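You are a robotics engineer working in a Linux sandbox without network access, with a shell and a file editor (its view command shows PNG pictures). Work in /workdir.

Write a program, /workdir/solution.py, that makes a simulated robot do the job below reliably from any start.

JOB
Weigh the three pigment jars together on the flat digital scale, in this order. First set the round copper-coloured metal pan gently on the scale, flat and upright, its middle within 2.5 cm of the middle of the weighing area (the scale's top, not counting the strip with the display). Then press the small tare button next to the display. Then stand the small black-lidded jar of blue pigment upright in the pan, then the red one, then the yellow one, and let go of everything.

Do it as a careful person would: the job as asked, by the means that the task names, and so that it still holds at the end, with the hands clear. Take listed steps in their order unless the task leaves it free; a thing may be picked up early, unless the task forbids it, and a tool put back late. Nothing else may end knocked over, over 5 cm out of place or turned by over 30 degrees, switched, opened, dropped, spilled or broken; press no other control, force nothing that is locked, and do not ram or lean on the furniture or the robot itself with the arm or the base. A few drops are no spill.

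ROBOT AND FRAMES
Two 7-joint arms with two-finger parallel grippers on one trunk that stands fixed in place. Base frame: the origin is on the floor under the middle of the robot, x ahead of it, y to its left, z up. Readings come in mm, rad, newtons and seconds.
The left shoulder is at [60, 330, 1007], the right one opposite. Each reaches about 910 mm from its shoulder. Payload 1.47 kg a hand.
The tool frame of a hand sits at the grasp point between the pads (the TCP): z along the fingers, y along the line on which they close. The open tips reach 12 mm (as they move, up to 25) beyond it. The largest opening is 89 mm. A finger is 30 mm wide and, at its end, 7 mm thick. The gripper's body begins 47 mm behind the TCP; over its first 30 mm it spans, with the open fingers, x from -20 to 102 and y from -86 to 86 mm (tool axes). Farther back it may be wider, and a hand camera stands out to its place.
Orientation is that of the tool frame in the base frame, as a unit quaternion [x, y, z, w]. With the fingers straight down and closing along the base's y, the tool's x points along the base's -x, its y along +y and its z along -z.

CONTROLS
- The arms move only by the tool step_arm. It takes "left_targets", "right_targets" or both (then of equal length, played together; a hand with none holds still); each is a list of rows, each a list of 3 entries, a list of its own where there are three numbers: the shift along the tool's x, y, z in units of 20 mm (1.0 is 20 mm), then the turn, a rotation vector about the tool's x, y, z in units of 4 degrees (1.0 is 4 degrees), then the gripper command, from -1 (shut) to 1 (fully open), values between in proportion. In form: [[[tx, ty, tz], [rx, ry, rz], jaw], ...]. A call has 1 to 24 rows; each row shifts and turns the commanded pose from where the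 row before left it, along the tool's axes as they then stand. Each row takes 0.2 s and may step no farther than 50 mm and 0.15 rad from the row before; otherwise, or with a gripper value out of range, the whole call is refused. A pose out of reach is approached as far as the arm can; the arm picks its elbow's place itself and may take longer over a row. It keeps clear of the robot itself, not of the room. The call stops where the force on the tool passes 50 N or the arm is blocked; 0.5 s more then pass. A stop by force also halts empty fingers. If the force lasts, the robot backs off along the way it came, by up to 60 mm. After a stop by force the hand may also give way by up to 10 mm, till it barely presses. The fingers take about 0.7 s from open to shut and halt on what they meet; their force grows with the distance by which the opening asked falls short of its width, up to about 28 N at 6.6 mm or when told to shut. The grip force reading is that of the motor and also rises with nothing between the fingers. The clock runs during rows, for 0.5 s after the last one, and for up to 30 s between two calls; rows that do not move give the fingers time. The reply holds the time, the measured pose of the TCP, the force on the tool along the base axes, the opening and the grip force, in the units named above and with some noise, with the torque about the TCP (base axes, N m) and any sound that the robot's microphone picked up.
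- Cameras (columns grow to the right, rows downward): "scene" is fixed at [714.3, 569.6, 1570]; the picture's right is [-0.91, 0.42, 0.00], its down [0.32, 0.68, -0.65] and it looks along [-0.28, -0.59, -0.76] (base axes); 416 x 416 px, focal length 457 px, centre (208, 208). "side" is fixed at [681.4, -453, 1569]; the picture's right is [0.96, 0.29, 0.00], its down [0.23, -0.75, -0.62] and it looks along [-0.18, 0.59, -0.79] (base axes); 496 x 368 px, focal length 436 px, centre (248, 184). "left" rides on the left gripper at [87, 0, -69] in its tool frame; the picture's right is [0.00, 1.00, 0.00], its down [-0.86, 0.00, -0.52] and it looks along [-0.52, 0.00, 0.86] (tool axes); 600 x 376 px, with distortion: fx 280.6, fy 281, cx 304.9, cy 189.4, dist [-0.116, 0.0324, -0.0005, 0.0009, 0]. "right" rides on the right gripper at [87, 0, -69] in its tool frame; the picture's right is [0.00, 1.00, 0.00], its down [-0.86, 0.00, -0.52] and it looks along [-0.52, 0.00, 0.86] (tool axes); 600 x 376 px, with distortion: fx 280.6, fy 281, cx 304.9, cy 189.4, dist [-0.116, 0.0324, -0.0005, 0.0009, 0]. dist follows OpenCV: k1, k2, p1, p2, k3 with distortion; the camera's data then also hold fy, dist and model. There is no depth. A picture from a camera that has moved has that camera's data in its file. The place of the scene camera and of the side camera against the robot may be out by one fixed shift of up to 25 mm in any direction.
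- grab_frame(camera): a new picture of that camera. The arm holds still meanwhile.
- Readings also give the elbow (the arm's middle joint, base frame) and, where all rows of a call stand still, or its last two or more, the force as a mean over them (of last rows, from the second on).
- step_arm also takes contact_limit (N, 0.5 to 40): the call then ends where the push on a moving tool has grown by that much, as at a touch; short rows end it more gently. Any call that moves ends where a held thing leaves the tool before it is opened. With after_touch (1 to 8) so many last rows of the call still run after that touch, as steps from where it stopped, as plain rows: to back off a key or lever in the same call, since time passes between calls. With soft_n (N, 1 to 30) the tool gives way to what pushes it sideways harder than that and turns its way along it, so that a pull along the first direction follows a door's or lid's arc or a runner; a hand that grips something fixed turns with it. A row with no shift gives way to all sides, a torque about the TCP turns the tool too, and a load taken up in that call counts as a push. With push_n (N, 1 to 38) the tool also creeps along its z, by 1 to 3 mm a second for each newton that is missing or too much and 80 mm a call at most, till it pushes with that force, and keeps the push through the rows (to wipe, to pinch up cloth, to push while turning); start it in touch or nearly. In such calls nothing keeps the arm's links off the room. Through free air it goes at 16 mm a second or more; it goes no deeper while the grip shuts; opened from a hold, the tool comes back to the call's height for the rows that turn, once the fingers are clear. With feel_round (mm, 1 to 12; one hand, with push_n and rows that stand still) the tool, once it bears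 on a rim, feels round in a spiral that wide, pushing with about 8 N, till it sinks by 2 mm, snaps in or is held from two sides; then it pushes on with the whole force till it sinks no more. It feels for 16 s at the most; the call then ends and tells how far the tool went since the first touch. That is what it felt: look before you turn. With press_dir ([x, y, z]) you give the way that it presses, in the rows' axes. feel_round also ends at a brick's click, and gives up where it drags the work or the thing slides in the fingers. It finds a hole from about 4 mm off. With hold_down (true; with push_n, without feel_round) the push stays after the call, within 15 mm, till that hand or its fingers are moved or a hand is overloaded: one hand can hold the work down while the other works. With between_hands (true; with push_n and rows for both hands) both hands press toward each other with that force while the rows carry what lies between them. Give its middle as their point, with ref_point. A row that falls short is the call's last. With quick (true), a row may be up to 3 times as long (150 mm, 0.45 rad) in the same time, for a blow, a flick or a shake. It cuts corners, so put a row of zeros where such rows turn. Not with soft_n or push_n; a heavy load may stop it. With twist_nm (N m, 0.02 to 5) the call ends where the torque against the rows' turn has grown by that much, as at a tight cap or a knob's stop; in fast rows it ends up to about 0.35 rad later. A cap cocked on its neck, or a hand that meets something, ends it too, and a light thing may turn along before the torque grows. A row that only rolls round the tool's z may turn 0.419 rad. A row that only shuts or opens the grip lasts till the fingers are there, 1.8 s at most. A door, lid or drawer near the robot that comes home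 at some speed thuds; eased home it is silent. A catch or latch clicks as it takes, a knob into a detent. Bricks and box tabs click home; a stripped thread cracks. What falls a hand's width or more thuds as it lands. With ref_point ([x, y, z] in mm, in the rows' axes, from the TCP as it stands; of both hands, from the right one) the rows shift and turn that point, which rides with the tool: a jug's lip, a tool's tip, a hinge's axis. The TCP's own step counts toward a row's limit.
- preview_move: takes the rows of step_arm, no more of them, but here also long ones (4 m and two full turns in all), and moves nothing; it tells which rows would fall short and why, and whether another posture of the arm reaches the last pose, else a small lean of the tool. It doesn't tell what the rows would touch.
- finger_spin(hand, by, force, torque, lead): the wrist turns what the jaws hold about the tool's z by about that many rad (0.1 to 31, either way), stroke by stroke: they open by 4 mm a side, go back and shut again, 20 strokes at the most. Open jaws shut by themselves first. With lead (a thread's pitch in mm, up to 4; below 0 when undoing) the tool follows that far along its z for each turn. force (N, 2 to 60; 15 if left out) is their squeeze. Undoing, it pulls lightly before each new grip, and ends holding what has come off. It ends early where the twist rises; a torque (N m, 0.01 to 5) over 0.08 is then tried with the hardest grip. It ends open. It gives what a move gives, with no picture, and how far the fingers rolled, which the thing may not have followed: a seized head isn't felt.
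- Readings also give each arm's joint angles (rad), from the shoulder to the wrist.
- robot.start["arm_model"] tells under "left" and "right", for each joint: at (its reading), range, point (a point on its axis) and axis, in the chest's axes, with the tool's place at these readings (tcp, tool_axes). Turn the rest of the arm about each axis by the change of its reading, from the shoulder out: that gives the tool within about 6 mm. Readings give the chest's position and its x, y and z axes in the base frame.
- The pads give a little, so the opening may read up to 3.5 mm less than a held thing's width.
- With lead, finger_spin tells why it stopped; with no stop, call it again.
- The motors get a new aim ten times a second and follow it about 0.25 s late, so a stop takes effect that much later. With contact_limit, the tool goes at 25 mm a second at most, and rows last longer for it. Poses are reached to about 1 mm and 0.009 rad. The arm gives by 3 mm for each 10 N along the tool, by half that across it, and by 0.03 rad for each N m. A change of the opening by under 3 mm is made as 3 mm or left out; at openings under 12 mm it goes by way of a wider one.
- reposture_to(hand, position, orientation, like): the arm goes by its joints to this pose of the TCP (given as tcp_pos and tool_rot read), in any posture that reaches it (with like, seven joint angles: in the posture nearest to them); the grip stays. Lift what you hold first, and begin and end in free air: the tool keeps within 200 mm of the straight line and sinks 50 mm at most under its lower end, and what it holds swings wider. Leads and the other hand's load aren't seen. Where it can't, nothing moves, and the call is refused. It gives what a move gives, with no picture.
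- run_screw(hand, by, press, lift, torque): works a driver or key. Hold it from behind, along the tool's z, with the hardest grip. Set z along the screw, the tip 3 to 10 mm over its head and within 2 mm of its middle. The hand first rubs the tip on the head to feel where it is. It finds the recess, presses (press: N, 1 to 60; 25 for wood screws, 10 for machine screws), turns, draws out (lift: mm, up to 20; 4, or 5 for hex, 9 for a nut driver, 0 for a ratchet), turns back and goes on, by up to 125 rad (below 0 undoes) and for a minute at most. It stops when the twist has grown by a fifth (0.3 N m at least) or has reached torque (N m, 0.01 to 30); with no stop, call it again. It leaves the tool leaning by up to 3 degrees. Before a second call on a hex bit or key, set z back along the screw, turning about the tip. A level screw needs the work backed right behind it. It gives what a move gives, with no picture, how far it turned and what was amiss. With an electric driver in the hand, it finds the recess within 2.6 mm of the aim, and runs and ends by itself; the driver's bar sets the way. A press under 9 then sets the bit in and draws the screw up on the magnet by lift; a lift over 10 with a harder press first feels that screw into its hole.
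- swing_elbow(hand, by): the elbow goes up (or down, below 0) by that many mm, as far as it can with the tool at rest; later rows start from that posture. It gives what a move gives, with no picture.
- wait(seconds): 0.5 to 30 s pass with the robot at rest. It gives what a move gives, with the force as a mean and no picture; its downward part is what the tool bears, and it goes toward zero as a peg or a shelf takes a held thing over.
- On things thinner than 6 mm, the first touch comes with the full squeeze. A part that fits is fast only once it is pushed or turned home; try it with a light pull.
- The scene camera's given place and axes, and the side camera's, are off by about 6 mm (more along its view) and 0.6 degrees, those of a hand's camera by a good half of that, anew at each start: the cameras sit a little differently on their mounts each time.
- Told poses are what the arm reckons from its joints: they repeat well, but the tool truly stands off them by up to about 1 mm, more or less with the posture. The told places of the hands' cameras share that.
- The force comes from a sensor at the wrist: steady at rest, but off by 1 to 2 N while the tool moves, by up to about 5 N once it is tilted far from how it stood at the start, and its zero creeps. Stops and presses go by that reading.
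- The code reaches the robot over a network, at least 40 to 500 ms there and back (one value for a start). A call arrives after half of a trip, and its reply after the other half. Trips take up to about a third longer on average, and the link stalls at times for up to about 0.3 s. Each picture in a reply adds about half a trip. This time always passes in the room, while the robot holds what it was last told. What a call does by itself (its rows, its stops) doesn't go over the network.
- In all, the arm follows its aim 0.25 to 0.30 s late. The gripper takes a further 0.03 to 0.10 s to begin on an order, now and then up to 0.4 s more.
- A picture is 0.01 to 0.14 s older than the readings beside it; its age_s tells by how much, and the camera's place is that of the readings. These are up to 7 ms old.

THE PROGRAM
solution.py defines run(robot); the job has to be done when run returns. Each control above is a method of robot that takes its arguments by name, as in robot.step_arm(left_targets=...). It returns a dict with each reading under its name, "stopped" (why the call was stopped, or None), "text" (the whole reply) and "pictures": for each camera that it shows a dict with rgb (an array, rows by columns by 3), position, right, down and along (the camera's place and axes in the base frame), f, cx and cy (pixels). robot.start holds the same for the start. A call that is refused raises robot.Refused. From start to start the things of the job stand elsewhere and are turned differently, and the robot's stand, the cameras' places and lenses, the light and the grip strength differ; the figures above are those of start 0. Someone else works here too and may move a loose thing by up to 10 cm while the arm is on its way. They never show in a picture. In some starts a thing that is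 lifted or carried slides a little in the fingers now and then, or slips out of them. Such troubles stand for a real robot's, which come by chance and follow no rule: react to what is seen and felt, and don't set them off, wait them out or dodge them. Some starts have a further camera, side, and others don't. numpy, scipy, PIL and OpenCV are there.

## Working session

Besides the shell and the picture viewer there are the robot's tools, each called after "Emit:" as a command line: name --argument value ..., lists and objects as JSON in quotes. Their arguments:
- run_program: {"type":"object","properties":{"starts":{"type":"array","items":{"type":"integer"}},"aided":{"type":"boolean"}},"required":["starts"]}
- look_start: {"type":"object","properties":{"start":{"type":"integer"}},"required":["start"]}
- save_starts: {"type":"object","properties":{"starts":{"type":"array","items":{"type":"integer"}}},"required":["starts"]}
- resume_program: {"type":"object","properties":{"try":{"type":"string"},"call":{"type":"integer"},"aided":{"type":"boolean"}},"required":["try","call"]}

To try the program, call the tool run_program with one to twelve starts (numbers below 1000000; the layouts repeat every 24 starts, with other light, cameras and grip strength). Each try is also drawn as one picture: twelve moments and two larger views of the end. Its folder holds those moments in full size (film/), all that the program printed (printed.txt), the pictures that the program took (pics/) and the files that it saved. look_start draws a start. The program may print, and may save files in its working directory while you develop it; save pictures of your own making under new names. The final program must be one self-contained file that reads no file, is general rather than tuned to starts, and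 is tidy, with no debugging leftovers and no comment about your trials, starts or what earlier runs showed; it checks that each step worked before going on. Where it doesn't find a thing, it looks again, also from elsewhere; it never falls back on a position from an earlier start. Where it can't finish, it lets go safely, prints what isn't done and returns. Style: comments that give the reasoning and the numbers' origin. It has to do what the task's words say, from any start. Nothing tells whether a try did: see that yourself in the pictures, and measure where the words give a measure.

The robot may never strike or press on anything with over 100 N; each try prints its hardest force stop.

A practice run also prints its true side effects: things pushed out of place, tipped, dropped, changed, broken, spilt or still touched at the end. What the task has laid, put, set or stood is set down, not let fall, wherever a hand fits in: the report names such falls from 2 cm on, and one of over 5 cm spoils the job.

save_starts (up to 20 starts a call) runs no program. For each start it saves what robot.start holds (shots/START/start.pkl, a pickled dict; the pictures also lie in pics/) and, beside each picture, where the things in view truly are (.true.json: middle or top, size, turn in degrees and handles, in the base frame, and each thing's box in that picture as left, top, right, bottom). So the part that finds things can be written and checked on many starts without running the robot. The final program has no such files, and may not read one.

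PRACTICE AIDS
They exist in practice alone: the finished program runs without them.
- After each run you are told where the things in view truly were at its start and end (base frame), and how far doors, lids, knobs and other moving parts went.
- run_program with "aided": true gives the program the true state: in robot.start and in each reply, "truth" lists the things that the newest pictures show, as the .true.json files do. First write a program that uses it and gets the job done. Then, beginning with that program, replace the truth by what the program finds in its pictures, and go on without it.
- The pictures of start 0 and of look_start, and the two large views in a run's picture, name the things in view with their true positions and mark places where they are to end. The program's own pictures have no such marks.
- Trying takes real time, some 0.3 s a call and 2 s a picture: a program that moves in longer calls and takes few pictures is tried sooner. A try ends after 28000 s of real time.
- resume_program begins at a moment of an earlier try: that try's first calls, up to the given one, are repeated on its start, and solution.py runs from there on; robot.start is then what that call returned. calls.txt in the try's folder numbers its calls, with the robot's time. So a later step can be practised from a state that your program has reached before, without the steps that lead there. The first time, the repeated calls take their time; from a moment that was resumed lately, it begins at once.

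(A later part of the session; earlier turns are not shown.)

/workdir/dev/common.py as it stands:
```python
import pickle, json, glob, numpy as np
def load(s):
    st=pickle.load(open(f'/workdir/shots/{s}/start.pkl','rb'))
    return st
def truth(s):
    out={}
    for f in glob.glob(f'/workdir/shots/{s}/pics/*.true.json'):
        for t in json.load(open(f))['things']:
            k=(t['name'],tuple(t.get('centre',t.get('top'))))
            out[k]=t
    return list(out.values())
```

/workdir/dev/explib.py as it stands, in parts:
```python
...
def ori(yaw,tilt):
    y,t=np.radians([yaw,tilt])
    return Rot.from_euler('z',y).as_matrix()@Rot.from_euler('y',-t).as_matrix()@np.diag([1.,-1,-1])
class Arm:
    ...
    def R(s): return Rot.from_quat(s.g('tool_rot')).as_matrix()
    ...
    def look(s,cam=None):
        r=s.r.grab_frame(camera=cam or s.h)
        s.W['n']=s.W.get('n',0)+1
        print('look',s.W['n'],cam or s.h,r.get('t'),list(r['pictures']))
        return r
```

View /workdir/dev/a.png

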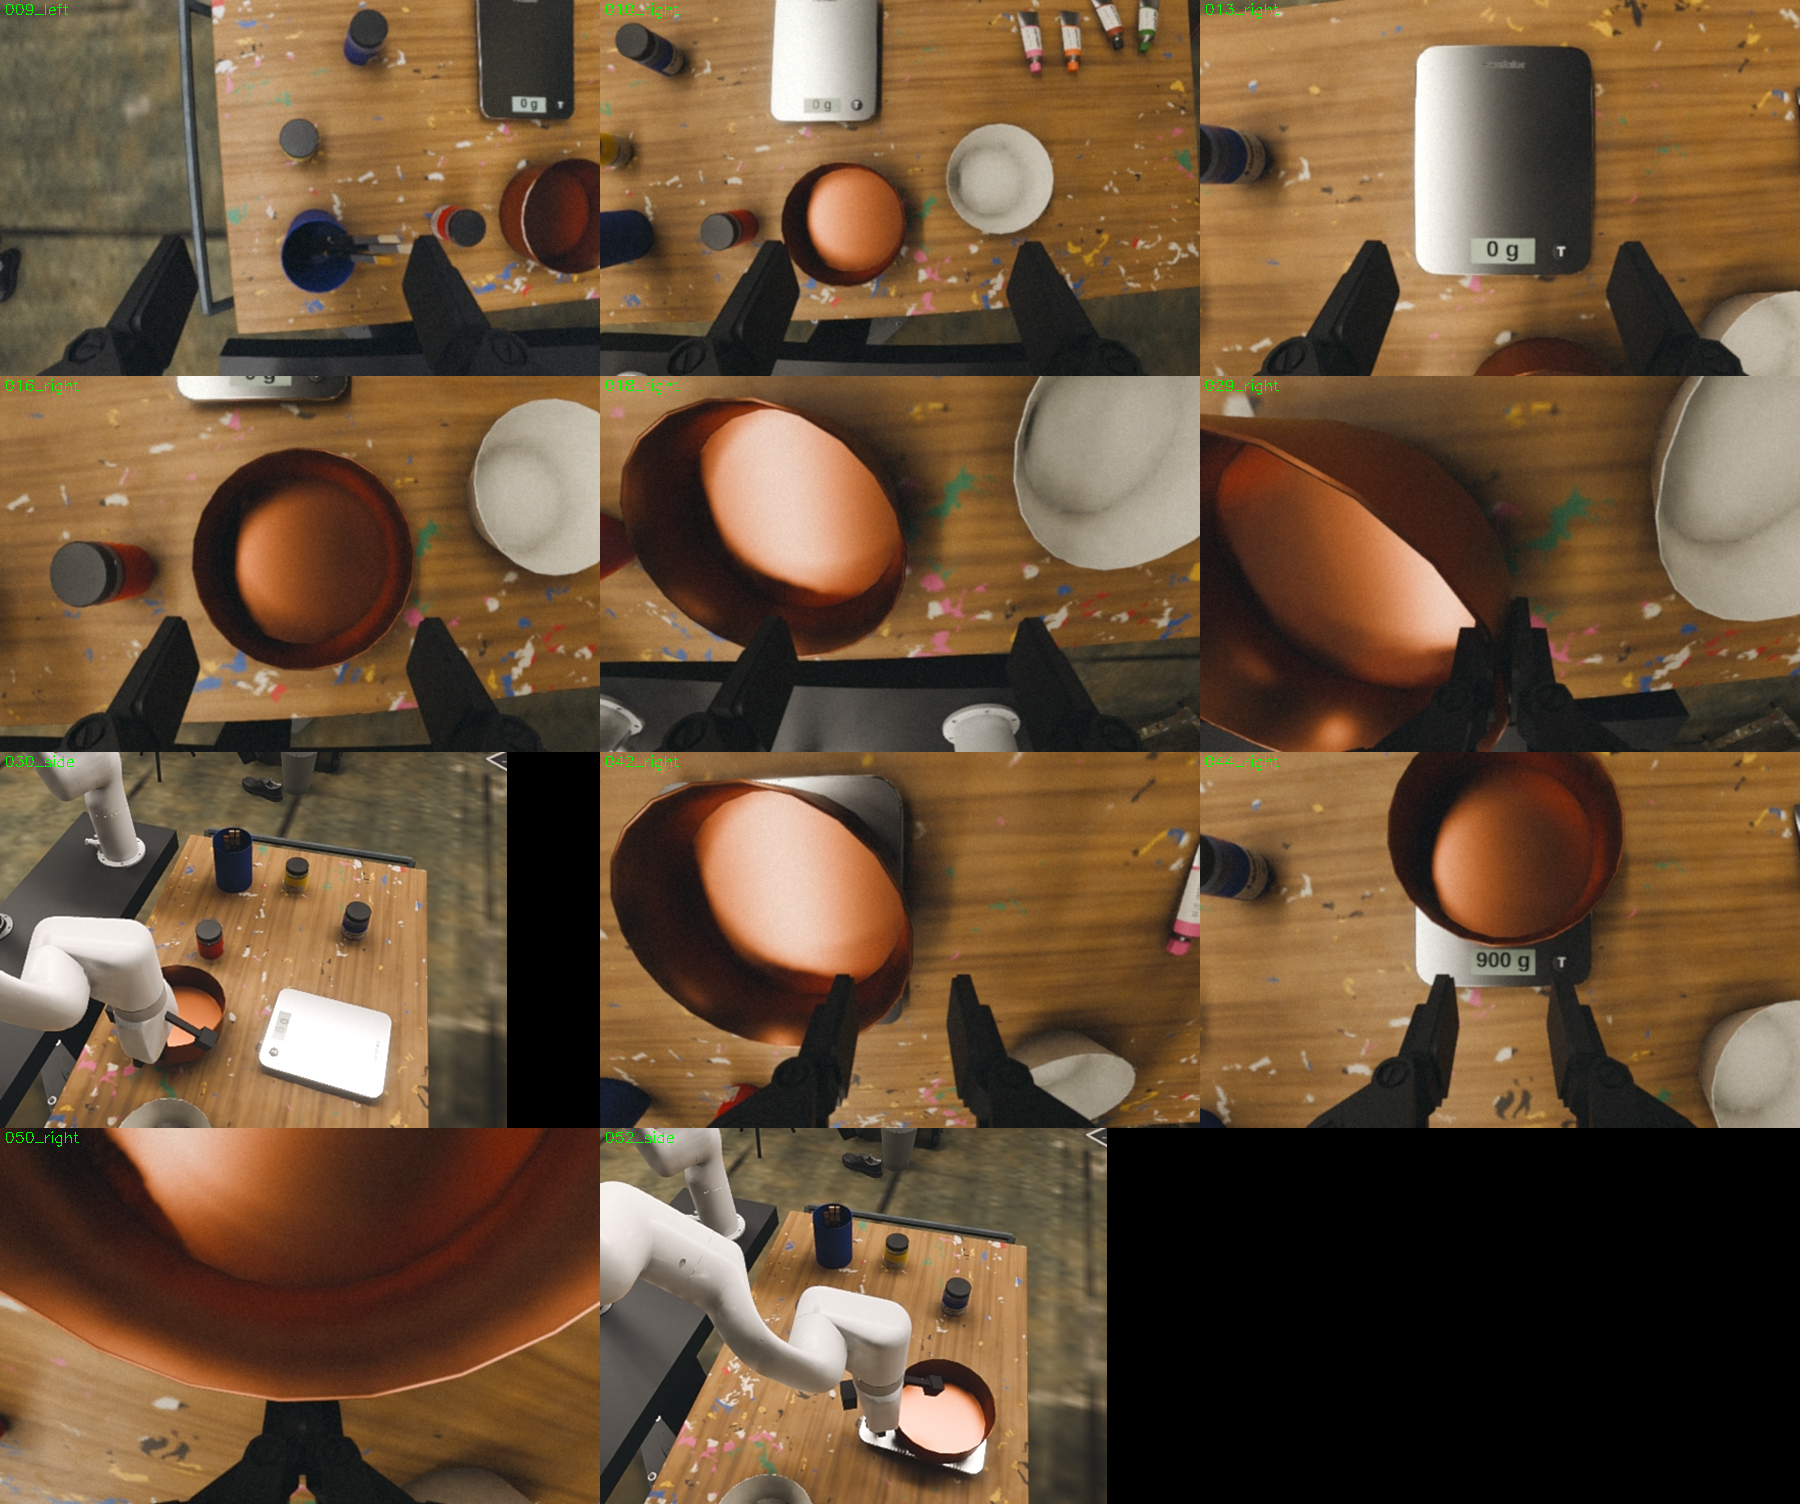

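View /workdir/dev/b.png

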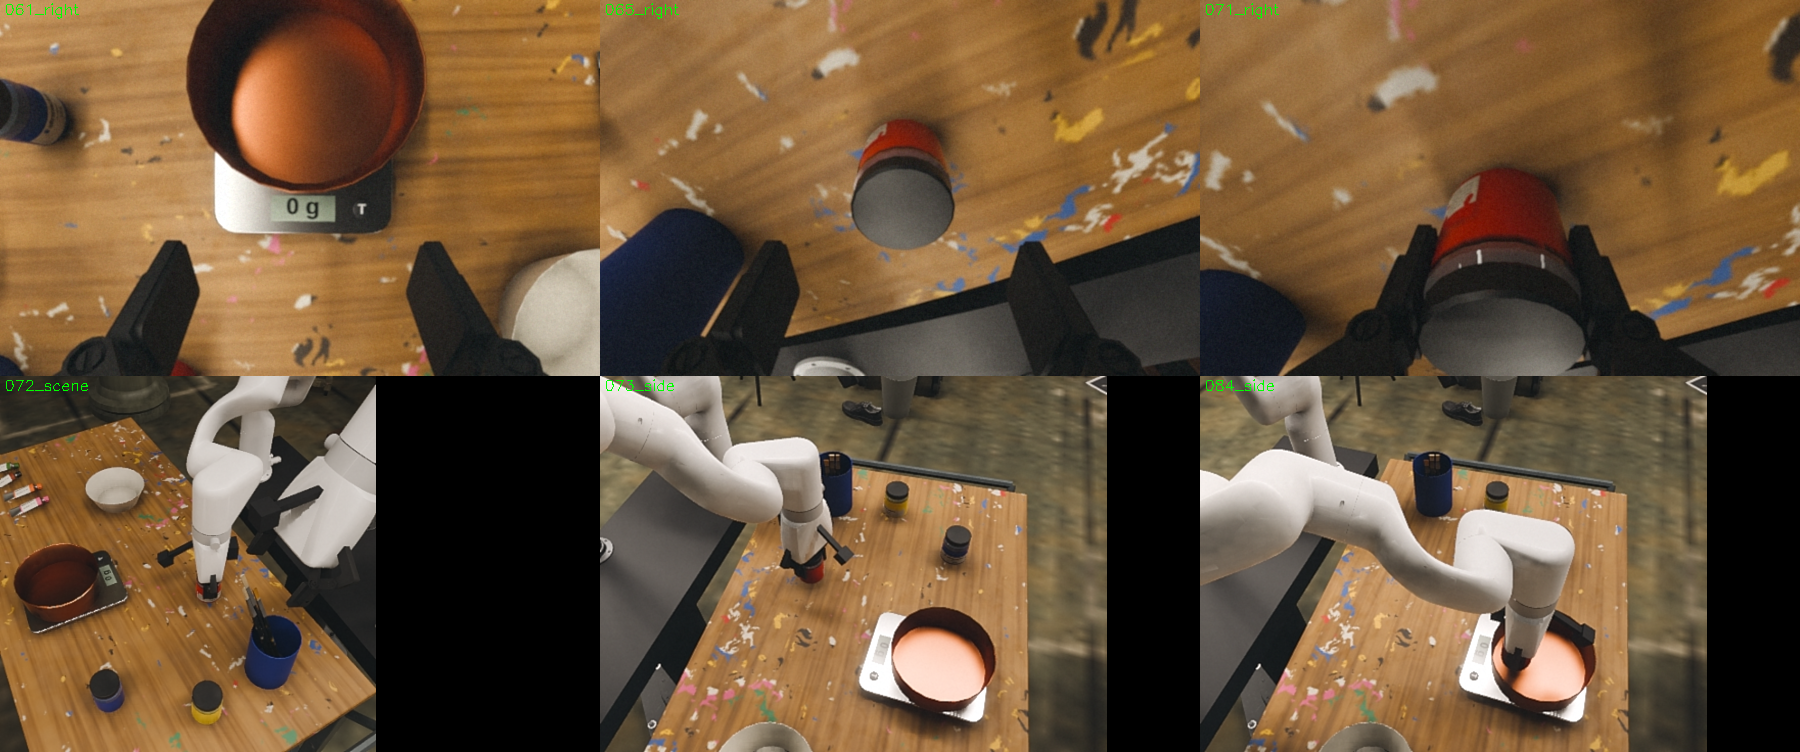

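```bash
cd /workdir; grep -E "^\[\{" runs/003_start0/printed.txt | python3 -c "
import sys
for l in sys.stdin:
    print([t for t in eval(l) if t['name'] in('warmer pan',) and 'centre' in t],[t['now'] for t in eval(l) if 'now' in t])
"
cat > dev/kin.py <<'E'
import sys,re; sys.path.insert(0,'dev')
from common import *
from scipy.spatial.transform import Rotation as Rot
M=load(0)['arm_model']
def fk(h,q):
    m=M[h]; R=np.eye(3); t=np.zeros(3); P=[];A=[]
    for i in range(7):
        p=np.array(m['point'][i]);a=np.array(m['axis'][i]);a=a/np.linalg.norm(a)
        P.append(R@p+t);A.append(R@a)
        r=Rot.from_rotvec(a*(q[i]-m['at'][i])).as_matrix()
        t=t+R@(p-r@p);R=R@r
    o=np.array([0,0,1007.])
    return R@np.array(m['tcp'])+t+o,R@np.array(m['tool_axes']).T,np.array(P)+o,np.array(A)
def swivel(P):
    d=P[4]-P[0];d/=np.linalg.norm(d);e=P[3]-P[0];e-=d*(e@d);up=np.array([0,0,1.])-d*d[2];up/=np.linalg.norm(up)
    return np.degrees(np.arctan2(e@np.cross(up,d),e@up))
def track(h,q,p1,R1,n=30):
    p0,R0,_,_=fk(h,q);w=Rot.from_matrix(R1@R0.T).as_rotvec();q=q.copy()
    for i in range(1,n+3):
        s=min(1,i/n);p,R,P,A=fk(h,q)
        e=np.r_[(p0+(p1-p0)*s-p)/1000,Rot.from_matrix(Rot.from_rotvec(w*s).as_matrix()@R0@R.T).as_rotvec()]
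        J=np.vstack([np.cross(A,p-P).T/1000,A.T]);q+=np.linalg.pinv(J)@e
    return q
if __name__=='__main__':
    last={}
    for l in open(sys.argv[1]):
        m=re.match(r'go .* (left|right) t .* p \[(.*?)\].* q \[(.*?)\]',l)
        if not m: continue
        h=m[1];q=np.array(m[3].split(),float);p,R,P,A=fk(h,q)
        pr=''
        if h in last:
            q2=track(h,last[h],p,R);pr=round(swivel(fk(h,q2)[2]))
        last[h]=q
        print(h,p.round(),'wristdist',round(np.linalg.norm(P[4]-P[0])),'swivel',round(swivel(P)),'minnorm',pr,q.round(2))
E
python3 dev/kin.py runs/003_start0/printed.txt; cat runs/003_start0/pics/010_right.json
```

```text
[{'name': 'warmer pan', 'centre': [433.0, -115.0, 810.0], 'size': [180.0, 180.0, 60.0], 'yaw': 95.0, 'tilt': 0, 'foot_top_z': [780.0, 840.0]}] [-0.0]
[{'name': 'warmer pan', 'centre': [720.0, -74.0, 836.0], 'size': [180.0, 180.0, 60.0], 'yaw': 97.0, 'tilt': 5, 'foot_top_z': [797.0, 875.0]}] [-0.0]
[{'name': 'warmer pan', 'centre': [720.0, -74.0, 828.0], 'size': [180.0, 180.0, 60.0], 'yaw': 98.0, 'tilt': 0, 'foot_top_z': [798.0, 858.0]}] [-0.0]
[{'name': 'warmer pan', 'centre': [720.0, -74.0, 828.0], 'size': [180.0, 180.0, 60.0], 'yaw': 98.0, 'tilt': 0, 'foot_top_z': [798.0, 858.0]}] [0.9]
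left [ 414.  205. 1120.] wristdist 473 swivel 36 minnorm  [ 1.48 -0.56 -0.8   1.92 -0.4   1.63 -2.41]
right [ 441. -139. 1121.] wristdist 504 swivel -16 minnorm  [ 1.47 -0.26 -0.85  1.77 -0.2   1.55 -2.5 ]
left [ 450.  295. 1130.] wristdist 366 swivel 17 minnorm 15 [ 0.44 -0.71 -0.25  2.35 -0.24  0.98  0.16]
left [ 450.  301. 1130.] wristdist 365 swivel 14 minnorm 13 [ 0.4  -0.7  -0.22  2.36 -0.28  0.98  0.3 ]
right [ 450. -197. 1129.] wristdist 382 swivel -9 minnorm -6 [ 0.6  -0.6  -0.16  2.29 -0.29  0.98  0.44]
right [ 449. -201. 1130.] wristdist 379 swivel -5 minnorm -5 [ 0.55 -0.61 -0.09  2.3  -0.34  0.98  0.58]
right [638. -72. 960.] wristdist 478 swivel 1 minnorm 1 [ 0.52  0.27 -0.07  1.89 -0.41  0.54  0.77]
right [ 393. -114.  960.] wristdist 276 swivel 0 minnorm 1 [ 0.68 -0.49  0.01  2.68 -0.58  0.62  1.11]
right [ 433. -202.  920.] wristdist 357 swivel -6 minnorm -6 [ 0.77 -0.21 -0.43  2.39 -0.1   0.95  0.41]
right [ 432. -203.  828.] wristdist 325 swivel 0 minnorm 0 [ 0.76 -0.02 -0.43  2.5  -0.01  0.65  0.34]
right [ 433. -203.  864.] wristdist 338 swivel -2 minnorm -2 [ 0.76 -0.09 -0.42  2.46 -0.09  0.78  0.4 ]
right [ 722. -157.  862.] wristdist 617 swivel 19 minnorm 15 [ 0.48  0.92 -0.42  1.03  0.35  1.25  0.11]
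right [ 723. -156.  856.] wristdist 617 swivel 18 minnorm 19 [ 0.47  0.92 -0.4   1.03  0.36  1.24  0.09]
right [ 723. -156.  926.] wristdist 632 swivel 19 minnorm 19 [ 0.44  0.91 -0.41  0.86  0.32  1.43  0.13]
right [597. -71. 961.] wristdist 442 swivel 8 minnorm 8 [ 1.14  0.2  -0.68  2.05 -0.26  0.48  0.71]
right [ 614. -127.  899.] wristdist 534 swivel 11 minnorm 12 [ 0.68  0.5  -0.41  1.61  0.23  1.08 -0.29]
right [ 614. -127.  841.] wristdist 521 swivel 13 minnorm 12 [ 0.71  0.57 -0.43  1.68  0.28  0.94 -0.31]
right [ 615. -127.  824.] wristdist 521 swivel 13 minnorm 13 [ 0.7   0.6  -0.41  1.68  0.28  0.92 -0.32]
right [ 614. -127.  900.] wristdist 534 swivel 12 minnorm 12 [ 0.7   0.5  -0.43  1.61  0.24  1.08 -0.28]
right [598. -73. 959.] wristdist 441 swivel 8 minnorm 8 [ 1.14  0.2  -0.67  2.05 -0.26  0.48  0.71]
right [ 420.   66. 1039.] wristdist 537 swivel 8 minnorm 7 [ 1.32  0.22 -0.56  1.6   0.12  1.36  1.1 ]
right [420.  66. 901.] wristdist 482 swivel 9 minnorm 10 [ 1.28  0.32 -0.5   1.87  0.18  1.    1.05]
right [421.  66. 829.] wristdist 466 swivel 12 minnorm 11 [ 1.29  0.44 -0.49  1.95  0.27  0.82  1.  ]
right [421.  66. 925.] wristdist 490 swivel 9 minnorm 9 [ 1.3   0.3  -0.52  1.83  0.17  1.06  1.06]
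right [677. -71. 924.] wristdist 617 swivel 20 minnorm 20 [ 0.65  0.82 -0.46  1.03  0.34  1.36  0.24]
right [679. -72. 866.] wristdist 604 swivel 21 minnorm 20 [ 0.68  0.86 -0.48  1.15  0.38  1.22  0.22]
right [678. -70. 854.] wristdist 605 swivel 21 minnorm 21 [ 0.67  0.88 -0.47  1.14  0.38  1.21  0.21]
right [678. -71. 924.] wristdist 617 swivel 20 minnorm 21 [ 0.66  0.82 -0.48  1.03  0.35  1.36  0.25]
right [598. -72. 959.] wristdist 440 swivel 10 minnorm 10 [ 1.26  0.22 -0.8   2.06 -0.2   0.47  0.67]
left [615. 196. 930.] wristdist 339 swivel -44 minnorm 8 [-1.63 -0.77  1.68  2.45 -0.6  -0.61  1.25]
{"position": [489.7, -199.8, 1232.3], "right": [0.0043, -1.0, 0.0028], "down": [-0.9999, -0.0042, 0.0116], "along": [-0.0116, -0.0029, -0.9999], "f": 280.6, "cx": 304.9, "cy": 189.4, "fy": 281.0, "dist": [-0.116, 0.0324, -0.0005, 0.0009, 0], "model": "radial", "age_s": 0.123}
```

```bash
cd /workdir; cat dev/explib.py > solution.py; cat >> solution.py <<'E'
def both(robot,W,arms,goals):
    rows={}
    n=int(max(max(np.ceil(np.linalg.norm(np.array(g[:3])-a.p)/40),np.ceil(np.hypot(g[3]-a.yaw,g[4]-a.tilt)/7.6),1) for a,g in zip(arms,goals)))
    for s,g in zip(arms,goals):
        p=np.array(g[:3],float);p0=s.p;a,A=s.p,s.R;rr=[]
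        for i in range(1,n+1):
            b,B=p0+(p-p0)*i/n,ori(s.yaw+(g[3]-s.yaw)*i/n,s.tilt+(g[4]-s.tilt)*i/n)
            rr.append([(A.T@(b-a)/20).tolist(),(np.degrees(Rot.from_matrix(A.T@B).as_rotvec())/4).tolist(),s.jaw]);a,A=b,B
        s.yaw,s.tilt=g[3:];rows[s.h+'_targets']=rr+[[[0,0,0],[0,0,0],s.jaw]]*2
    W['last']=robot.step_arm(**rows)
    print(W['last']['stopped'],[(a.p,a.g('elbow'),a.g('joint angles')) for a in arms])
def run(robot):
    W={'last':robot.start}; L=Arm(robot,'left',W); R=Arm(robot,'right',W)
    both(robot,W,[L,R],[[*L.p[:2],1140,-180,0],[*R.p[:2],1140,180,0]])
    for x,y,z,yaw,tilt in [(480,260,1140,-70,0),(430,240,1150,0,30),(680,170,1120,0,30)]:
        both(robot,W,[L,R],[[x,y,z,yaw,tilt],[x,-y,z,-yaw,tilt]])
        L.look();R.look()
    print(robot.preview_move(left_targets=[[[0,0,5],[0,0,0],1]])['text'])
    print(robot.preview_move(left_targets=[[[10,0,10],[0,0,0],1]]))
    print(robot.swing_elbow(hand='left',by=150)['text'])
E
```

```text
(no output)
```

Emit:
run_program --starts '[5,6,7,22]' --aided true

```text
start 5: the program ran to its end; ended at 13 s after 13 calls; force stops 0; side effects: none; picture: runs/004_start5/film.png
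truly, at the start (base frame, mm): warmer pan middle [377.0, -144.0, 810.0], turned 16.0 degrees; kitchen scale pan top [712.0, -150.0, 798.0], turned -90.0 degrees; kitchen scale tare button middle [608.0, -205.0, 799.0], slid to -0.0 (shut 0.0, open 2.0); pigment jar middle [690.0, 125.0, 816.0], turned -174.0 degrees; warmer pan top [377.0, -144.0, 786.0], turned 16.0 degrees; pigment jar middle [811.0, 73.0, 816.0], turned 110.0 degrees; pigment jar middle [687.0, 267.0, 816.0], turned 166.0 degrees; flat brush middle [403.0, 180.0, 892.0], turned -69.0 degrees; round brush middle [411.0, 189.0, 887.0], turned -68.0 degrees; flat brush middle [390.0, 185.0, 878.0], turned -71.0 degrees; brush tin middle [394.0, 205.0, 842.0], turned 90.0 degrees; mixing bowl middle [494.0, -420.0, 806.0], turned 90.0 degrees; kitchen scale middle [694.0, -150.0, 789.0], turned -90.0 degrees
truly, at the end (base frame, mm): warmer pan middle [377.0, -144.0, 810.0], turned 16.0 degrees; kitchen scale pan top [712.0, -150.0, 798.0], turned -90.0 degrees; kitchen scale tare button middle [608.0, -205.0, 799.0], slid to -0.0 (shut 0.0, open 2.0); pigment jar middle [690.0, 125.0, 816.0], turned -174.0 degrees; warmer pan top [377.0, -144.0, 786.0], turned 16.0 degrees; pigment jar middle [811.0, 73.0, 816.0], turned 110.0 degrees; pigment jar middle [687.0, 267.0, 816.0], turned 166.0 degrees; kitchen scale middle [694.0, -150.0, 789.0], turned -90.0 degrees; round brush middle [411.0, 189.0, 887.0], turned -68.0 degrees; flat brush middle [403.0, 180.0, 892.0], turned -69.0 degrees; flat brush middle [390.0, 185.0, 878.0], turned -71.0 degrees; brush tin middle [394.0, 205.0, 842.0], turned 90.0 degrees; mixing bowl middle [494.0, -420.0, 806.0], turned 90.0 degrees
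truly, parts that move: kitchen scale tare button slides from 0 (shut) to 2 (open) mm: -0 at the start, -0 to -0 on the way, -0 at the end
tilt': 0, 'foot_top_z': [780.0, 840.0]}, {'name': 'kitchen scale pan', 'top': [712.0, -150.0, 798.0], 'size': [146.0, 140.0], 'yaw': -90.0}, {'name': 'kitchen scale tare button', 'centre': [608.0, -205.0, 799.0], 'handles': [[608.0, -205.0, 800.0]], 'moves': 'slides', 'axis': [0.0, 0.0, -1.0], 'now': -0.0, 'shut_open': [0.0, 2.0]}, {'name': 'pigment jar', 'centre': [690.0, 125.0, 816.0], 'size': [56.0, 56.0, 72.0], 'yaw': -174.0, 'tilt': 0, 'foot_top_z': [780.0, 852.0]}, {'name': 'warmer pan', 'top': [377.0, -144.0, 786.0], 'size': [124.0, 124.0], 'yaw': 16.0}, {'name': 'pigment jar', 'centre': [811.0, 73.0, 816.0], 'size': [56.0, 56.0, 72.0], 'yaw': 110.0, 'tilt': 0, 'foot_top_z': [780.0, 852.0]}, {'name': 'pigment jar', 'centre': [687.0, 267.0, 816.0], 'size': [56.0, 56.0, 72.0], 'yaw': 166.0, 'tilt': 0, 'foot_top_z': [780.0, 852.0]}, {'name': 'kitchen scale', 'centre': [694.0, -150.0, 789.0], 'size': [170.0, 220.0, 18.0], 'yaw': -90.0, 'tilt': 0, 'foot_top_z': [780.0, 798.0]}, {'name': 'round brush', 'centre': [411.0, 189.0, 887.0], 'size': [231.0, 11.0, 11.0], 'yaw': -68.0, 'tilt': 62, 'foot_top_z': [783.0, 991.0]}, {'name': 'flat brush', 'centre': [403.0, 180.0, 892.0], 'size': [248.0, 11.0, 11.0], 'yaw': -69.0, 'tilt': 60, 'foot_top_z': [782.0, 1002.0]}, {'name': 'flat brush', 'centre': [390.0, 185.0, 878.0], 'size': [212.0, 11.0, 11.0], 'yaw': -71.0, 'tilt': 61, 'foot_top_z': [783.0, 974.0]}, {'name': 'brush tin', 'centre': [394.0, 205.0, 842.0], 'size': [90.0, 90.0, 125.0], 'yaw': 90.0, 'tilt': 0, 'foot_top_z': [780.0, 905.0]}, {'name': 'mixing bowl', 'centre': [494.0, -420.0, 806.0], 'size': [160.0, 152.0, 51.0], 'yaw': 90.0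, 'tilt': 0, 'foot_top_z': [780.0, 831.0]}], 'pictures': {}}
t: 12.9
left_tcp_pos: [680.0, 169.6, 1118.8]
left_tool_rot: [0.966, -0.001, 0.257, 0.0]
left_contact_force: [0.1, 0.2, 0.1]
left_torque: [-0.02, 0.01, -0.02]
left_finger_gap: 88.7
left_grasp_force: 0.0
left_joint angles: [0.112, 0.187, 0.206, 1.574, -0.243, 0.897, 0.408]
left_elbow: [162.9, 307.8, 1285.0]
left hand out of reach, approached as far as the arm can: row 1
right_tcp_pos: [679.4, -169.7, 1119.7]
right_tool_rot: [0.966, 0.001, 0.26, 0.0]
right_contact_force: [0.6, -0.1, -0.2]
right_torque: [0.01, 0.07, 0.0]
right_finger_gap: 88.7
right_grasp_force: 0.1
right_joint angles: [0.284, 0.176, 0.012, 1.583, -0.192, 0.885, 0.379]
right_elbow: [159.0, -300.0, 1286.2]
chest position: [-0.1, -0.1, 1007.0]
chest axes: [[1.0, 0.0, 0.0], [0.0, 1.0, 0.0], [0.0, 0.0, 1.0]]

start 6: the program ran to its end; ended at 16 s after 13 calls; force stops 0; side effects: none; picture: runs/004_start6/film.png
truly, at the start (base frame, mm): warmer pan middle [295.0, -53.0, 810.0], turned 95.0 degrees; kitchen scale pan top [668.0, -188.0, 798.0], turned -90.0 degrees; kitchen scale tare button middle [564.0, -243.0, 799.0], slid to -0.0 (shut 0.0, open 2.0); pigment jar middle [365.0, -223.0, 816.0], turned -95.0 degrees; warmer pan top [295.0, -53.0, 786.0], turned 95.0 degrees; pigment jar middle [599.0, 205.0, 816.0], turned 139.0 degrees; pigment jar middle [441.0, 29.0, 816.0], turned 2.0 degrees; flat brush middle [359.0, 142.0, 892.0], turned -69.0 degrees; round brush middle [367.0, 151.0, 887.0], turned -68.0 degrees; flat brush middle [346.0, 147.0, 878.0], turned -71.0 degrees; brush tin middle [350.0, 167.0, 842.0], turned 90.0 degrees; mixing bowl middle [450.0, -458.0, 806.0], turned 90.0 degrees; kitchen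 scale middle [650.0, -188.0, 789.0], turned -90.0 degrees; paint tube middle [681.0, -528.0, 792.0], turned -177.0 degrees; paint tube middle [686.0, -598.0, 792.0], turned 177.0 degrees
truly, at the end (base frame, mm): warmer pan middle [295.0, -53.0, 810.0], turned 95.0 degrees; kitchen scale pan top [668.0, -188.0, 798.0], turned -90.0 degrees; kitchen scale tare button middle [564.0, -243.0, 799.0], slid to -0.0 (shut 0.0, open 2.0); pigment jar middle [365.0, -223.0, 816.0], turned -95.0 degrees; warmer pan top [295.0, -53.0, 786.0], turned 95.0 degrees; pigment jar middle [599.0, 205.0, 816.0], turned 139.0 degrees; pigment jar middle [441.0, 29.0, 816.0], turned 2.0 degrees; kitchen scale middle [650.0, -188.0, 789.0], turned -90.0 degrees; round brush middle [367.0, 151.0, 887.0], turned -68.0 degrees; flat brush middle [359.0, 142.0, 892.0], turned -69.0 degrees; flat brush middle [346.0, 147.0, 878.0], turned -71.0 degrees; brush tin middle [350.0, 167.0, 842.0], turned 90.0 degrees
truly, parts that move: kitchen scale tare button slides from 0 (shut) to 2 (open) mm: -0 at the start, -0 to -0 on the way, -0 at the end
 the last pose from here)', 'truth': [{'name': 'warmer pan', 'centre': [295.0, -53.0, 810.0], 'size': [180.0, 180.0, 60.0], 'yaw': 95.0, 'tilt': 0, 'foot_top_z': [780.0, 840.0]}, {'name': 'kitchen scale pan', 'top': [668.0, -188.0, 798.0], 'size': [146.0, 140.0], 'yaw': -90.0}, {'name': 'kitchen scale tare button', 'centre': [564.0, -243.0, 799.0], 'handles': [[564.0, -243.0, 800.0]], 'moves': 'slides', 'axis': [0.0, 0.0, -1.0], 'now': -0.0, 'shut_open': [0.0, 2.0]}, {'name': 'pigment jar', 'centre': [365.0, -223.0, 816.0], 'size': [56.0, 56.0, 72.0], 'yaw': -95.0, 'tilt': 0, 'foot_top_z': [780.0, 852.0]}, {'name': 'warmer pan', 'top': [295.0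, -53.0, 786.0], 'size': [124.0, 124.0], 'yaw': 95.0}, {'name': 'pigment jar', 'centre': [599.0, 205.0, 816.0], 'size': [56.0, 56.0, 72.0], 'yaw': 139.0, 'tilt': 0, 'foot_top_z': [780.0, 852.0]}, {'name': 'pigment jar', 'centre': [441.0, 29.0, 816.0], 'size': [56.0, 56.0, 72.0], 'yaw': 2.0, 'tilt': 0, 'foot_top_z': [780.0, 852.0]}, {'name': 'kitchen scale', 'centre': [650.0, -188.0, 789.0], 'size': [170.0, 220.0, 18.0], 'yaw': -90.0, 'tilt': 0, 'foot_top_z': [780.0, 798.0]}, {'name': 'round brush', 'centre': [367.0, 151.0, 887.0], 'size': [231.0, 11.0, 11.0], 'yaw': -68.0, 'tilt': 62, 'foot_top_z': [783.0, 991.0]}, {'name': 'flat brush', 'centre': [359.0, 142.0, 892.0], 'size': [248.0, 11.0, 11.0], 'yaw': -69.0, 'tilt': 60, 'foot_top_z': [782.0, 1002.0]}, {'name': 'flat brush', 'centre': [346.0, 147.0, 878.0], 'size': [212.0, 11.0, 11.0], 'yaw': -71.0, 'tilt': 61, 'foot_top_z': [783.0, 974.0]}, {'name': 'brush tin', 'centre': [350.0, 167.0, 842.0], 'size': [90.0, 90.0, 125.0], 'yaw': 90.0, 'tilt': 0, 'foot_top_z': [780.0, 905.0]}], 'pictures': {}}
t: 15.9
left_tcp_pos: [679.7, 169.8, 1119.4]
left_tool_rot: [0.966, -0.002, 0.258, 0.003]
left_contact_force: [0.0, 0.4, 0.1]
left_torque: [-0.05, -0.02, -0.03]
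left_finger_gap: 88.9
left_grasp_force: 0.1
left_joint angles: [-0.072, 0.194, 0.408, 1.578, -0.286, 0.901, 0.431]
left_elbow: [165.2, 316.9, 1285.0]
left hand out of reach, approached as far as the arm can: row 1
right_tcp_pos: [680.0, -169.3, 1119.3]
right_tool_rot: [0.966, 0.004, 0.259, 0.002]
right_contact_force: [0.1, -0.3, -0.3]
right_torque: [0.04, -0.01, 0.03]
right_finger_gap: 88.9
right_grasp_force: 0.0
right_joint angles: [0.51, 0.185, -0.237, 1.578, -0.131, 0.883, 0.335]
right_elbow: [157.1, -290.1, 1286.1]
chest position: [-0.0, 0.1, 1007.0]
chest axes: [[1.0, 0.0, 0.0], [0.0, 1.0, 0.0], [0.0, 0.0, 1.0]]

start 7: the program ran to its end; ended at 16 s after 13 calls; force stops 0; side effects: none; picture: runs/004_start7/film.png
truly, at the start (base frame, mm): warmer pan middle [408.0, 1.0, 810.0], turned -67.0 degrees; kitchen scale pan top [668.0, 34.0, 798.0], turned -90.0 degrees; kitchen scale tare button middle [564.0, -21.0, 799.0], slid to -0.0 (shut 0.0, open 2.0); pigment jar middle [638.0, 171.0, 816.0], turned -6.0 degrees; warmer pan top [408.0, 1.0, 786.0], turned -67.0 degrees; pigment jar middle [552.0, 310.0, 816.0], turned 114.0 degrees; pigment jar middle [350.0, 197.0, 816.0], turned -92.0 degrees; flat brush middle [359.0, 364.0, 892.0], turned -69.0 degrees; round brush middle [368.0, 373.0, 887.0], turned -68.0 degrees; flat brush middle [346.0, 369.0, 878.0], turned -71.0 degrees; mixing bowl middle [450.0, -236.0, 806.0], turned 90.0 degrees; brush tin middle [350.0, 389.0, 842.0], turned 90.0 degrees; kitchen scale middle [650.0, 34.0, 789.0], turned -90.0 degrees
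truly, at the end (base frame, mm): warmer pan middle [408.0, 1.0, 810.0], turned -67.0 degrees; kitchen scale pan top [668.0, 34.0, 798.0], turned -90.0 degrees; kitchen scale tare button middle [564.0, -21.0, 799.0], slid to -0.0 (shut 0.0, open 2.0); pigment jar middle [638.0, 171.0, 816.0], turned -6.0 degrees; warmer pan top [408.0, 1.0, 786.0], turned -67.0 degrees; pigment jar middle [552.0, 310.0, 816.0], turned 114.0 degrees; pigment jar middle [350.0, 197.0, 816.0], turned -92.0 degrees; kitchen scale middle [650.0, 34.0, 789.0], turned -90.0 degrees; paint tube middle [681.0, -306.0, 792.0], turned -177.0 degrees; paint tube middle [686.0, -376.0, 792.0], turned 177.0 degrees; mixing bowl middle [450.0, -236.0, 806.0], turned 90.0 degrees; paint tube middle [728.0, -446.0, 792.0], turned -166.0 degrees; flat brush middle [359.0, 364.0, 892.0], turned -69.0 degrees; round brush middle [368.0, 373.0, 887.0], turned -68.0 degrees
truly, parts that move: kitchen scale tare button slides from 0 (shut) to 2 (open) mm: -0 at the start, -0 to -0 on the way, -0 at the end
, {'name': 'kitchen scale tare button', 'centre': [564.0, -21.0, 799.0], 'handles': [[564.0, -21.0, 800.0]], 'moves': 'slides', 'axis': [0.0, 0.0, -1.0], 'now': -0.0, 'shut_open': [0.0, 2.0]}, {'name': 'pigment jar', 'centre': [638.0, 171.0, 816.0], 'size': [56.0, 56.0, 72.0], 'yaw': -6.0, 'tilt': 0, 'foot_top_z': [780.0, 852.0]}, {'name': 'warmer pan', 'top': [408.0, 1.0, 786.0], 'size': [124.0, 124.0], 'yaw': -67.0}, {'name': 'pigment jar', 'centre': [552.0, 310.0, 816.0], 'size': [56.0, 56.0, 72.0], 'yaw': 114.0, 'tilt': 0, 'foot_top_z': [780.0, 852.0]}, {'name': 'pigment jar', 'centre': [350.0, 197.0, 816.0], 'size': [56.0, 56.0, 72.0], 'yaw': -92.0, 'tilt': 0, 'foot_top_z': [780.0, 852.0]}, {'name':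 'kitchen scale', 'centre': [650.0, 34.0, 789.0], 'size': [170.0, 220.0, 18.0], 'yaw': -90.0, 'tilt': 0, 'foot_top_z': [780.0, 798.0]}, {'name': 'paint tube', 'centre': [681.0, -306.0, 792.0], 'size': [110.0, 36.0, 24.0], 'yaw': -177.0, 'tilt': 0, 'foot_top_z': [780.0, 804.0]}, {'name': 'paint tube', 'centre': [686.0, -376.0, 792.0], 'size': [110.0, 36.0, 24.0], 'yaw': 177.0, 'tilt': 0, 'foot_top_z': [780.0, 804.0]}, {'name': 'mixing bowl', 'centre': [450.0, -236.0, 806.0], 'size': [160.0, 152.0, 51.0], 'yaw': 90.0, 'tilt': 0, 'foot_top_z': [780.0, 831.0]}, {'name': 'paint tube', 'centre': [728.0, -446.0, 792.0], 'size': [110.0, 36.0, 24.0], 'yaw': -166.0, 'tilt': 0, 'foot_top_z': [780.0, 804.0]}, {'name': 'flat brush', 'centre': [359.0, 364.0, 892.0], 'size': [248.0, 11.0, 11.0], 'yaw': -69.0, 'tilt': 60, 'foot_top_z': [782.0, 1002.0]}, {'name': 'round brush', 'centre': [368.0, 373.0, 887.0], 'size': [231.0, 11.0, 11.0], 'yaw': -68.0, 'tilt': 62, 'foot_top_z': [783.0, 991.0]}], 'pictures': {}}
t: 15.8
left_tcp_pos: [680.5, 169.9, 1119.2]
left_tool_rot: [0.967, 0.0, 0.256, 0.002]
left_contact_force: [0.7, 0.0, -0.3]
left_torque: [-0.01, 0.05, -0.01]
left_finger_gap: 88.8
left_grasp_force: 0.0
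left_joint angles: [0.34, 0.185, -0.054, 1.573, -0.168, 0.892, 0.363]
left_elbow: [160.1, 296.9, 1285.0]
left hand out of reach, approached as far as the arm can: row 1
right_tcp_pos: [679.7, -170.1, 1119.8]
right_tool_rot: [0.966, 0.001, 0.259, 0.0]
right_contact_force: [-0.1, 0.0, -0.5]
right_torque: [0.0, -0.06, 0.0]
right_finger_gap: 88.8
right_grasp_force: 0.1
right_joint angles: [0.133, 0.182, 0.182, 1.578, -0.234, 0.894, 0.401]
right_elbow: [161.9, -306.9, 1286.1]
chest position: [0.1, 0.1, 1007.0]
chest axes: [[1.0, 0.0, 0.0], [0.0, 1.0, 0.0], [0.0, 0.0, 1.0]]

start 22: the program crashed; ended at 6 s after 5 calls; force stops 0; side effects: none; picture: runs/004_start22/film.png
truly, at the start (base frame, mm): warmer pan middle [471.0, -336.0, 810.0], turned -90.0 degrees; kitchen scale pan top [718.0, -290.0, 798.0], turned -90.0 degrees; kitchen scale tare button middle [614.0, -345.0, 799.0], slid to -0.0 (shut 0.0, open 2.0); pigment jar middle [383.0, -93.0, 816.0], turned -48.0 degrees; warmer pan top [471.0, -336.0, 786.0], turned -90.0 degrees; pigment jar middle [643.0, -146.0, 816.0], turned -86.0 degrees; pigment jar middle [527.0, 113.0, 816.0], turned -86.0 degrees; flat brush middle [409.0, 40.0, 892.0], turned -69.0 degrees; round brush middle [418.0, 49.0, 887.0], turned -68.0 degrees; flat brush middle [396.0, 45.0, 878.0], turned -71.0 degrees; brush tin middle [400.0, 65.0, 842.0], turned 90.0 degrees; mixing bowl middle [500.0, -560.0, 806.0], turned 90.0 degrees
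truly, at the end (base frame, mm): warmer pan middle [471.0, -336.0, 810.0], turned -90.0 degrees; kitchen scale pan top [718.0, -290.0, 798.0], turned -90.0 degrees; kitchen scale tare button middle [614.0, -345.0, 799.0], slid to -0.0 (shut 0.0, open 2.0); pigment jar middle [383.0, -93.0, 816.0], turned -48.0 degrees; warmer pan top [471.0, -336.0, 786.0], turned -90.0 degrees; pigment jar middle [643.0, -146.0, 816.0], turned -86.0 degrees; pigment jar middle [527.0, 113.0, 816.0], turned -86.0 degrees; flat brush middle [409.0, 40.0, 892.0], turned -69.0 degrees; round brush middle [418.0, 49.0, 887.0], turned -68.0 degrees; flat brush middle [396.0, 45.0, 878.0], turned -71.0 degrees; brush tin middle [400.0, 65.0, 842.0], turned 90.0 degrees; mixing bowl middle [500.0, -560.0, 806.0], turned 90.0 degrees; kitchen scale middle [700.0, -290.0, 789.0], turned -90.0 degrees
truly, parts that move: kitchen scale tare button slides from 0 (shut) to 2 (open) mm: -0 at the start, -0 to -0 on the way, -0 at the end
None [(array([ 462.2,  -23.4, 1140.1]), array([ 161. ,  252.9, 1276.1]), array([ 0.571,  0.264,  0.194,  1.213, -0.051,  1.669, -2.389])), (array([ 441.8, -483.9, 1139.7]), array([  78. , -282.1, 1299.9]), array([-1.211, -0.267,  0.688,  1.751,  0.169,  1.6  ,  2.609]))]
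None [(array([ 472.9,  147.1, 1140.5]), array([  90.9,  316. , 1303. ]), array([ 0.405, -0.061,  0.012,  1.613,  0.   ,  1.59 , -1.574])), (array([ 463.6, -354.8, 1140.4]), array([ 313. , -186.9, 1073. ]), array([-2.55 , -1.508,  0.447,  1.6  ,  1.36 ,  2.686,  3.061]))]
look 1 left None ['left']
look 2 right None ['right']
Traceback (most recent call last):
  File "solution.py", line 56, in run
    both(robot,W,[L,R],[[x,y,z,yaw,tilt],[x,-y,z,-yaw,tilt]])
    ~~~~^^^^^^^^^^^^^^^^^^^^^^^^^^^^^^^^^^^^^^^^^^^^^^^^^^^^^
  File "solution.py", line 50, in both
    W['last']=robot.step_arm(**rows)
              ~~~~~~~~~~~~~~^^^^^^^^
Refused: row 1 steps farther than a row can; nothing moved
```

```bash
cd /workdir; python3 - <<'E'
import sys; sys.path.insert(0,'dev')
from kin import *
for s in range(40):
    st=load(s); o=[]
    for h in('left','right'):
        q=np.array(st[h+'_joint angles']);p,R,P,A=fk(h,q)
        o.append(f"{np.round(st[h+'_tcp_pos']).astype(int)} e{np.linalg.norm(p-st[h+'_tcp_pos']):.1f} q1 {q[0]:.1f} q3 {q[2]:.1f} q7 {q[6]:.2f} sw {swivel(P):.0f} yaw {np.degrees(np.arctan2(R[1,0],R[0,0])):.0f}")
    if s%2==0: print(s,*o,'side' in st['pictures'])
E
cat dev/explib.py > solution.py; cat >> solution.py <<'E'
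def both(robot,W,arms,goals):
    rows={}
    n=int(max(max(np.ceil(np.linalg.norm(np.array(g[:3])-a.p)/40),np.ceil(np.hypot(g[3]-a.yaw,g[4]-a.tilt)/7.6),1) for a,g in zip(arms,goals)))
    for s,g in zip(arms,goals):
        p=np.array(g[:3],float);p0=s.p;a,A=s.p,s.R;rr=[]
        for i in range(1,n+1):
            b,B=p0+(p-p0)*i/n,ori(s.yaw+(g[3]-s.yaw)*i/n,s.tilt+(g[4]-s.tilt)*i/n)
            rr.append([(A.T@(b-a)/20).tolist(),(np.degrees(Rot.from_matrix(A.T@B).as_rotvec())/4).tolist(),s.jaw]);a,A=b,B
        s.yaw,s.tilt=g[3:];rows[s.h+'_targets']=rr+[[[0,0,0],[0,0,0],s.jaw]]*2
    W['last']=robot.step_arm(**rows)
    if max(np.linalg.norm(a.p-g[:3]) for a,g in zip(arms,goals))>3: print('short',goals)
def run(robot):
    W={'last':robot.start}; L=Arm(robot,'left',W); R=Arm(robot,'right',W)
    for a,sg in((L,1),(R,-1)):
        az=np.degrees(np.arctan2(a.p[1]-330*sg,a.p[0]-60)+sg*a.g('joint angles')[6])
        y=np.degrees(np.arctan2(a.R[1,0],a.R[0,0])); a.yaw=az+(y-az+180)%360-180
    both(robot,W,[L,R],[[*L.p[:2],1140,L.yaw,0],[*R.p[:2],1140,R.yaw,0]])
    for x,y,z,yaw,tilt in [(480,260,1140,80,0),(430,240,1150,0,30),(680,170,1120,0,30)]:
        both(robot,W,[L,R],[[x,y,z,yaw*np.sign(L.yaw),tilt],[x,-y,z,yaw*np.sign(R.yaw),tilt]])
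        robot.grab_frame(camera='left');robot.grab_frame(camera='right')
E
```

```text
0 [ 415  205 1049] e0.3 q1 1.5 q3 -0.9 q7 -2.38 sw 37 yaw -180 [ 442 -139 1026] e0.7 q1 1.5 q3 -0.9 q7 -2.48 sw -17 yaw 180 True
2 [ 434  162 1034] e0.3 q1 0.7 q3 -0.2 q7 -2.67 sw 4 yaw -180 [ 366 -138 1122] e0.4 q1 1.1 q3 -0.4 q7 -2.43 sw -14 yaw 180 True
4 [ 381   89 1116] e0.8 q1 0.9 q3 -0.2 q7 -2.46 sw 4 yaw 180 [ 471 -381 1073] e0.5 q1 -1.1 q3 0.8 q7 2.81 sw 19 yaw -180 True
6 [ 450  105 1034] e0.6 q1 0.5 q3 0.0 q7 -2.62 sw -0 yaw -180 [ 474 -306 1030] e0.7 q1 1.2 q3 -1.0 q7 -2.78 sw -25 yaw 180 True
8 [ 430  170 1034] e0.5 q1 1.2 q3 -0.7 q7 -2.55 sw 15 yaw -180 [ 433 -163 1021] e1.0 q1 1.5 q3 -0.9 q7 -2.44 sw -23 yaw 180 True
10 [ 462   24 1088] e0.6 q1 0.4 q3 0.2 q7 -2.47 sw 2 yaw -180 [ 387 -253 1122] e0.7 q1 1.3 q3 -0.7 q7 -2.44 sw -44 yaw -180 True
12 [ 370  129 1117] e0.4 q1 1.0 q3 -0.4 q7 -2.43 sw 12 yaw -180 [ 423 -187 1071] e0.5 q1 1.4 q3 -0.8 q7 -2.43 sw -29 yaw 180 True
14 [ 368  134 1104] e0.4 q1 0.9 q3 -0.3 q7 -2.47 sw 10 yaw -180 [ 427 -277 1021] e0.9 q1 1.5 q3 -1.0 q7 -2.37 sw -55 yaw 180 True
16 [ 333  206 1127] e0.3 q1 1.2 q3 -0.5 q7 -2.37 sw 32 yaw -180 [ 374 -113 1103] e0.8 q1 1.0 q3 -0.3 q7 -2.45 sw -8 yaw -180 True
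18 [ 403  228 1077] e0.4 q1 1.4 q3 -0.8 q7 -2.42 sw 38 yaw -180 [ 385  -70 1093] e0.7 q1 0.7 q3 0.0 q7 -2.47 sw 0 yaw 180 True
20 [ 377  105 1074] e0.5 q1 0.9 q3 -0.2 q7 -2.46 sw 6 yaw -180 [ 353 -170 1093] e0.5 q1 1.1 q3 -0.4 q7 -2.41 sw -21 yaw -180 True
22 [ 462  -23 1084] e0.9 q1 0.6 q3 0.2 q7 -2.40 sw 3 yaw 180 [ 442 -484 1123] e0.4 q1 -1.2 q3 0.7 q7 2.59 sw 15 yaw -180 True
24 [ 361  152 1094] e0.4 q1 1.1 q3 -0.4 q7 -2.41 sw 17 yaw -180 [ 373 -119 1078] e0.5 q1 0.9 q3 -0.3 q7 -2.45 sw -8 yaw -180 True
26 [ 438  151 1021] e0.8 q1 0.7 q3 -0.2 q7 -2.66 sw 3 yaw -180 [ 344 -187 1114] e0.2 q1 1.1 q3 -0.4 q7 -2.41 sw -24 yaw 180 True
28 [ 386   67 1101] e0.5 q1 0.6 q3 0.1 q7 -2.48 sw -1 yaw -180 [ 429 -329 1025] e0.3 q1 1.1 q3 -0.9 q7 -2.68 sw -38 yaw -180 True
30 [ 381   90 1059] e0.8 q1 0.7 q3 -0.0 q7 -2.50 sw 0 yaw 180 [ 380 -264 1059] e0.6 q1 1.3 q3 -0.7 q7 -2.43 sw -45 yaw 180 True
32 [ 410  213 1063] e0.5 q1 1.4 q3 -0.8 q7 -2.43 sw 34 yaw -180 [ 376 -110 1105] e0.7 q1 0.9 q3 -0.3 q7 -2.46 sw -7 yaw -180 True
34 [ 462   30 1100] e0.4 q1 0.4 q3 0.2 q7 -2.48 sw 2 yaw 180 [ 360 -292 1095] e0.9 q1 1.3 q3 -0.7 q7 -2.41 sw -56 yaw 180 True
36 [ 431  168 1074] e0.6 q1 1.4 q3 -0.8 q7 -2.46 sw 23 yaw -180 [ 390 -249 1107] e0.2 q1 1.3 q3 -0.7 q7 -2.43 sw -43 yaw -180 True
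38 [ 451  107 1048] e0.4 q1 0.5 q3 0.0 q7 -2.62 sw -0 yaw -180 [ 393 -243 1077] e0.5 q1 1.3 q3 -0.7 q7 -2.43 sw -41 yaw -180 True
```

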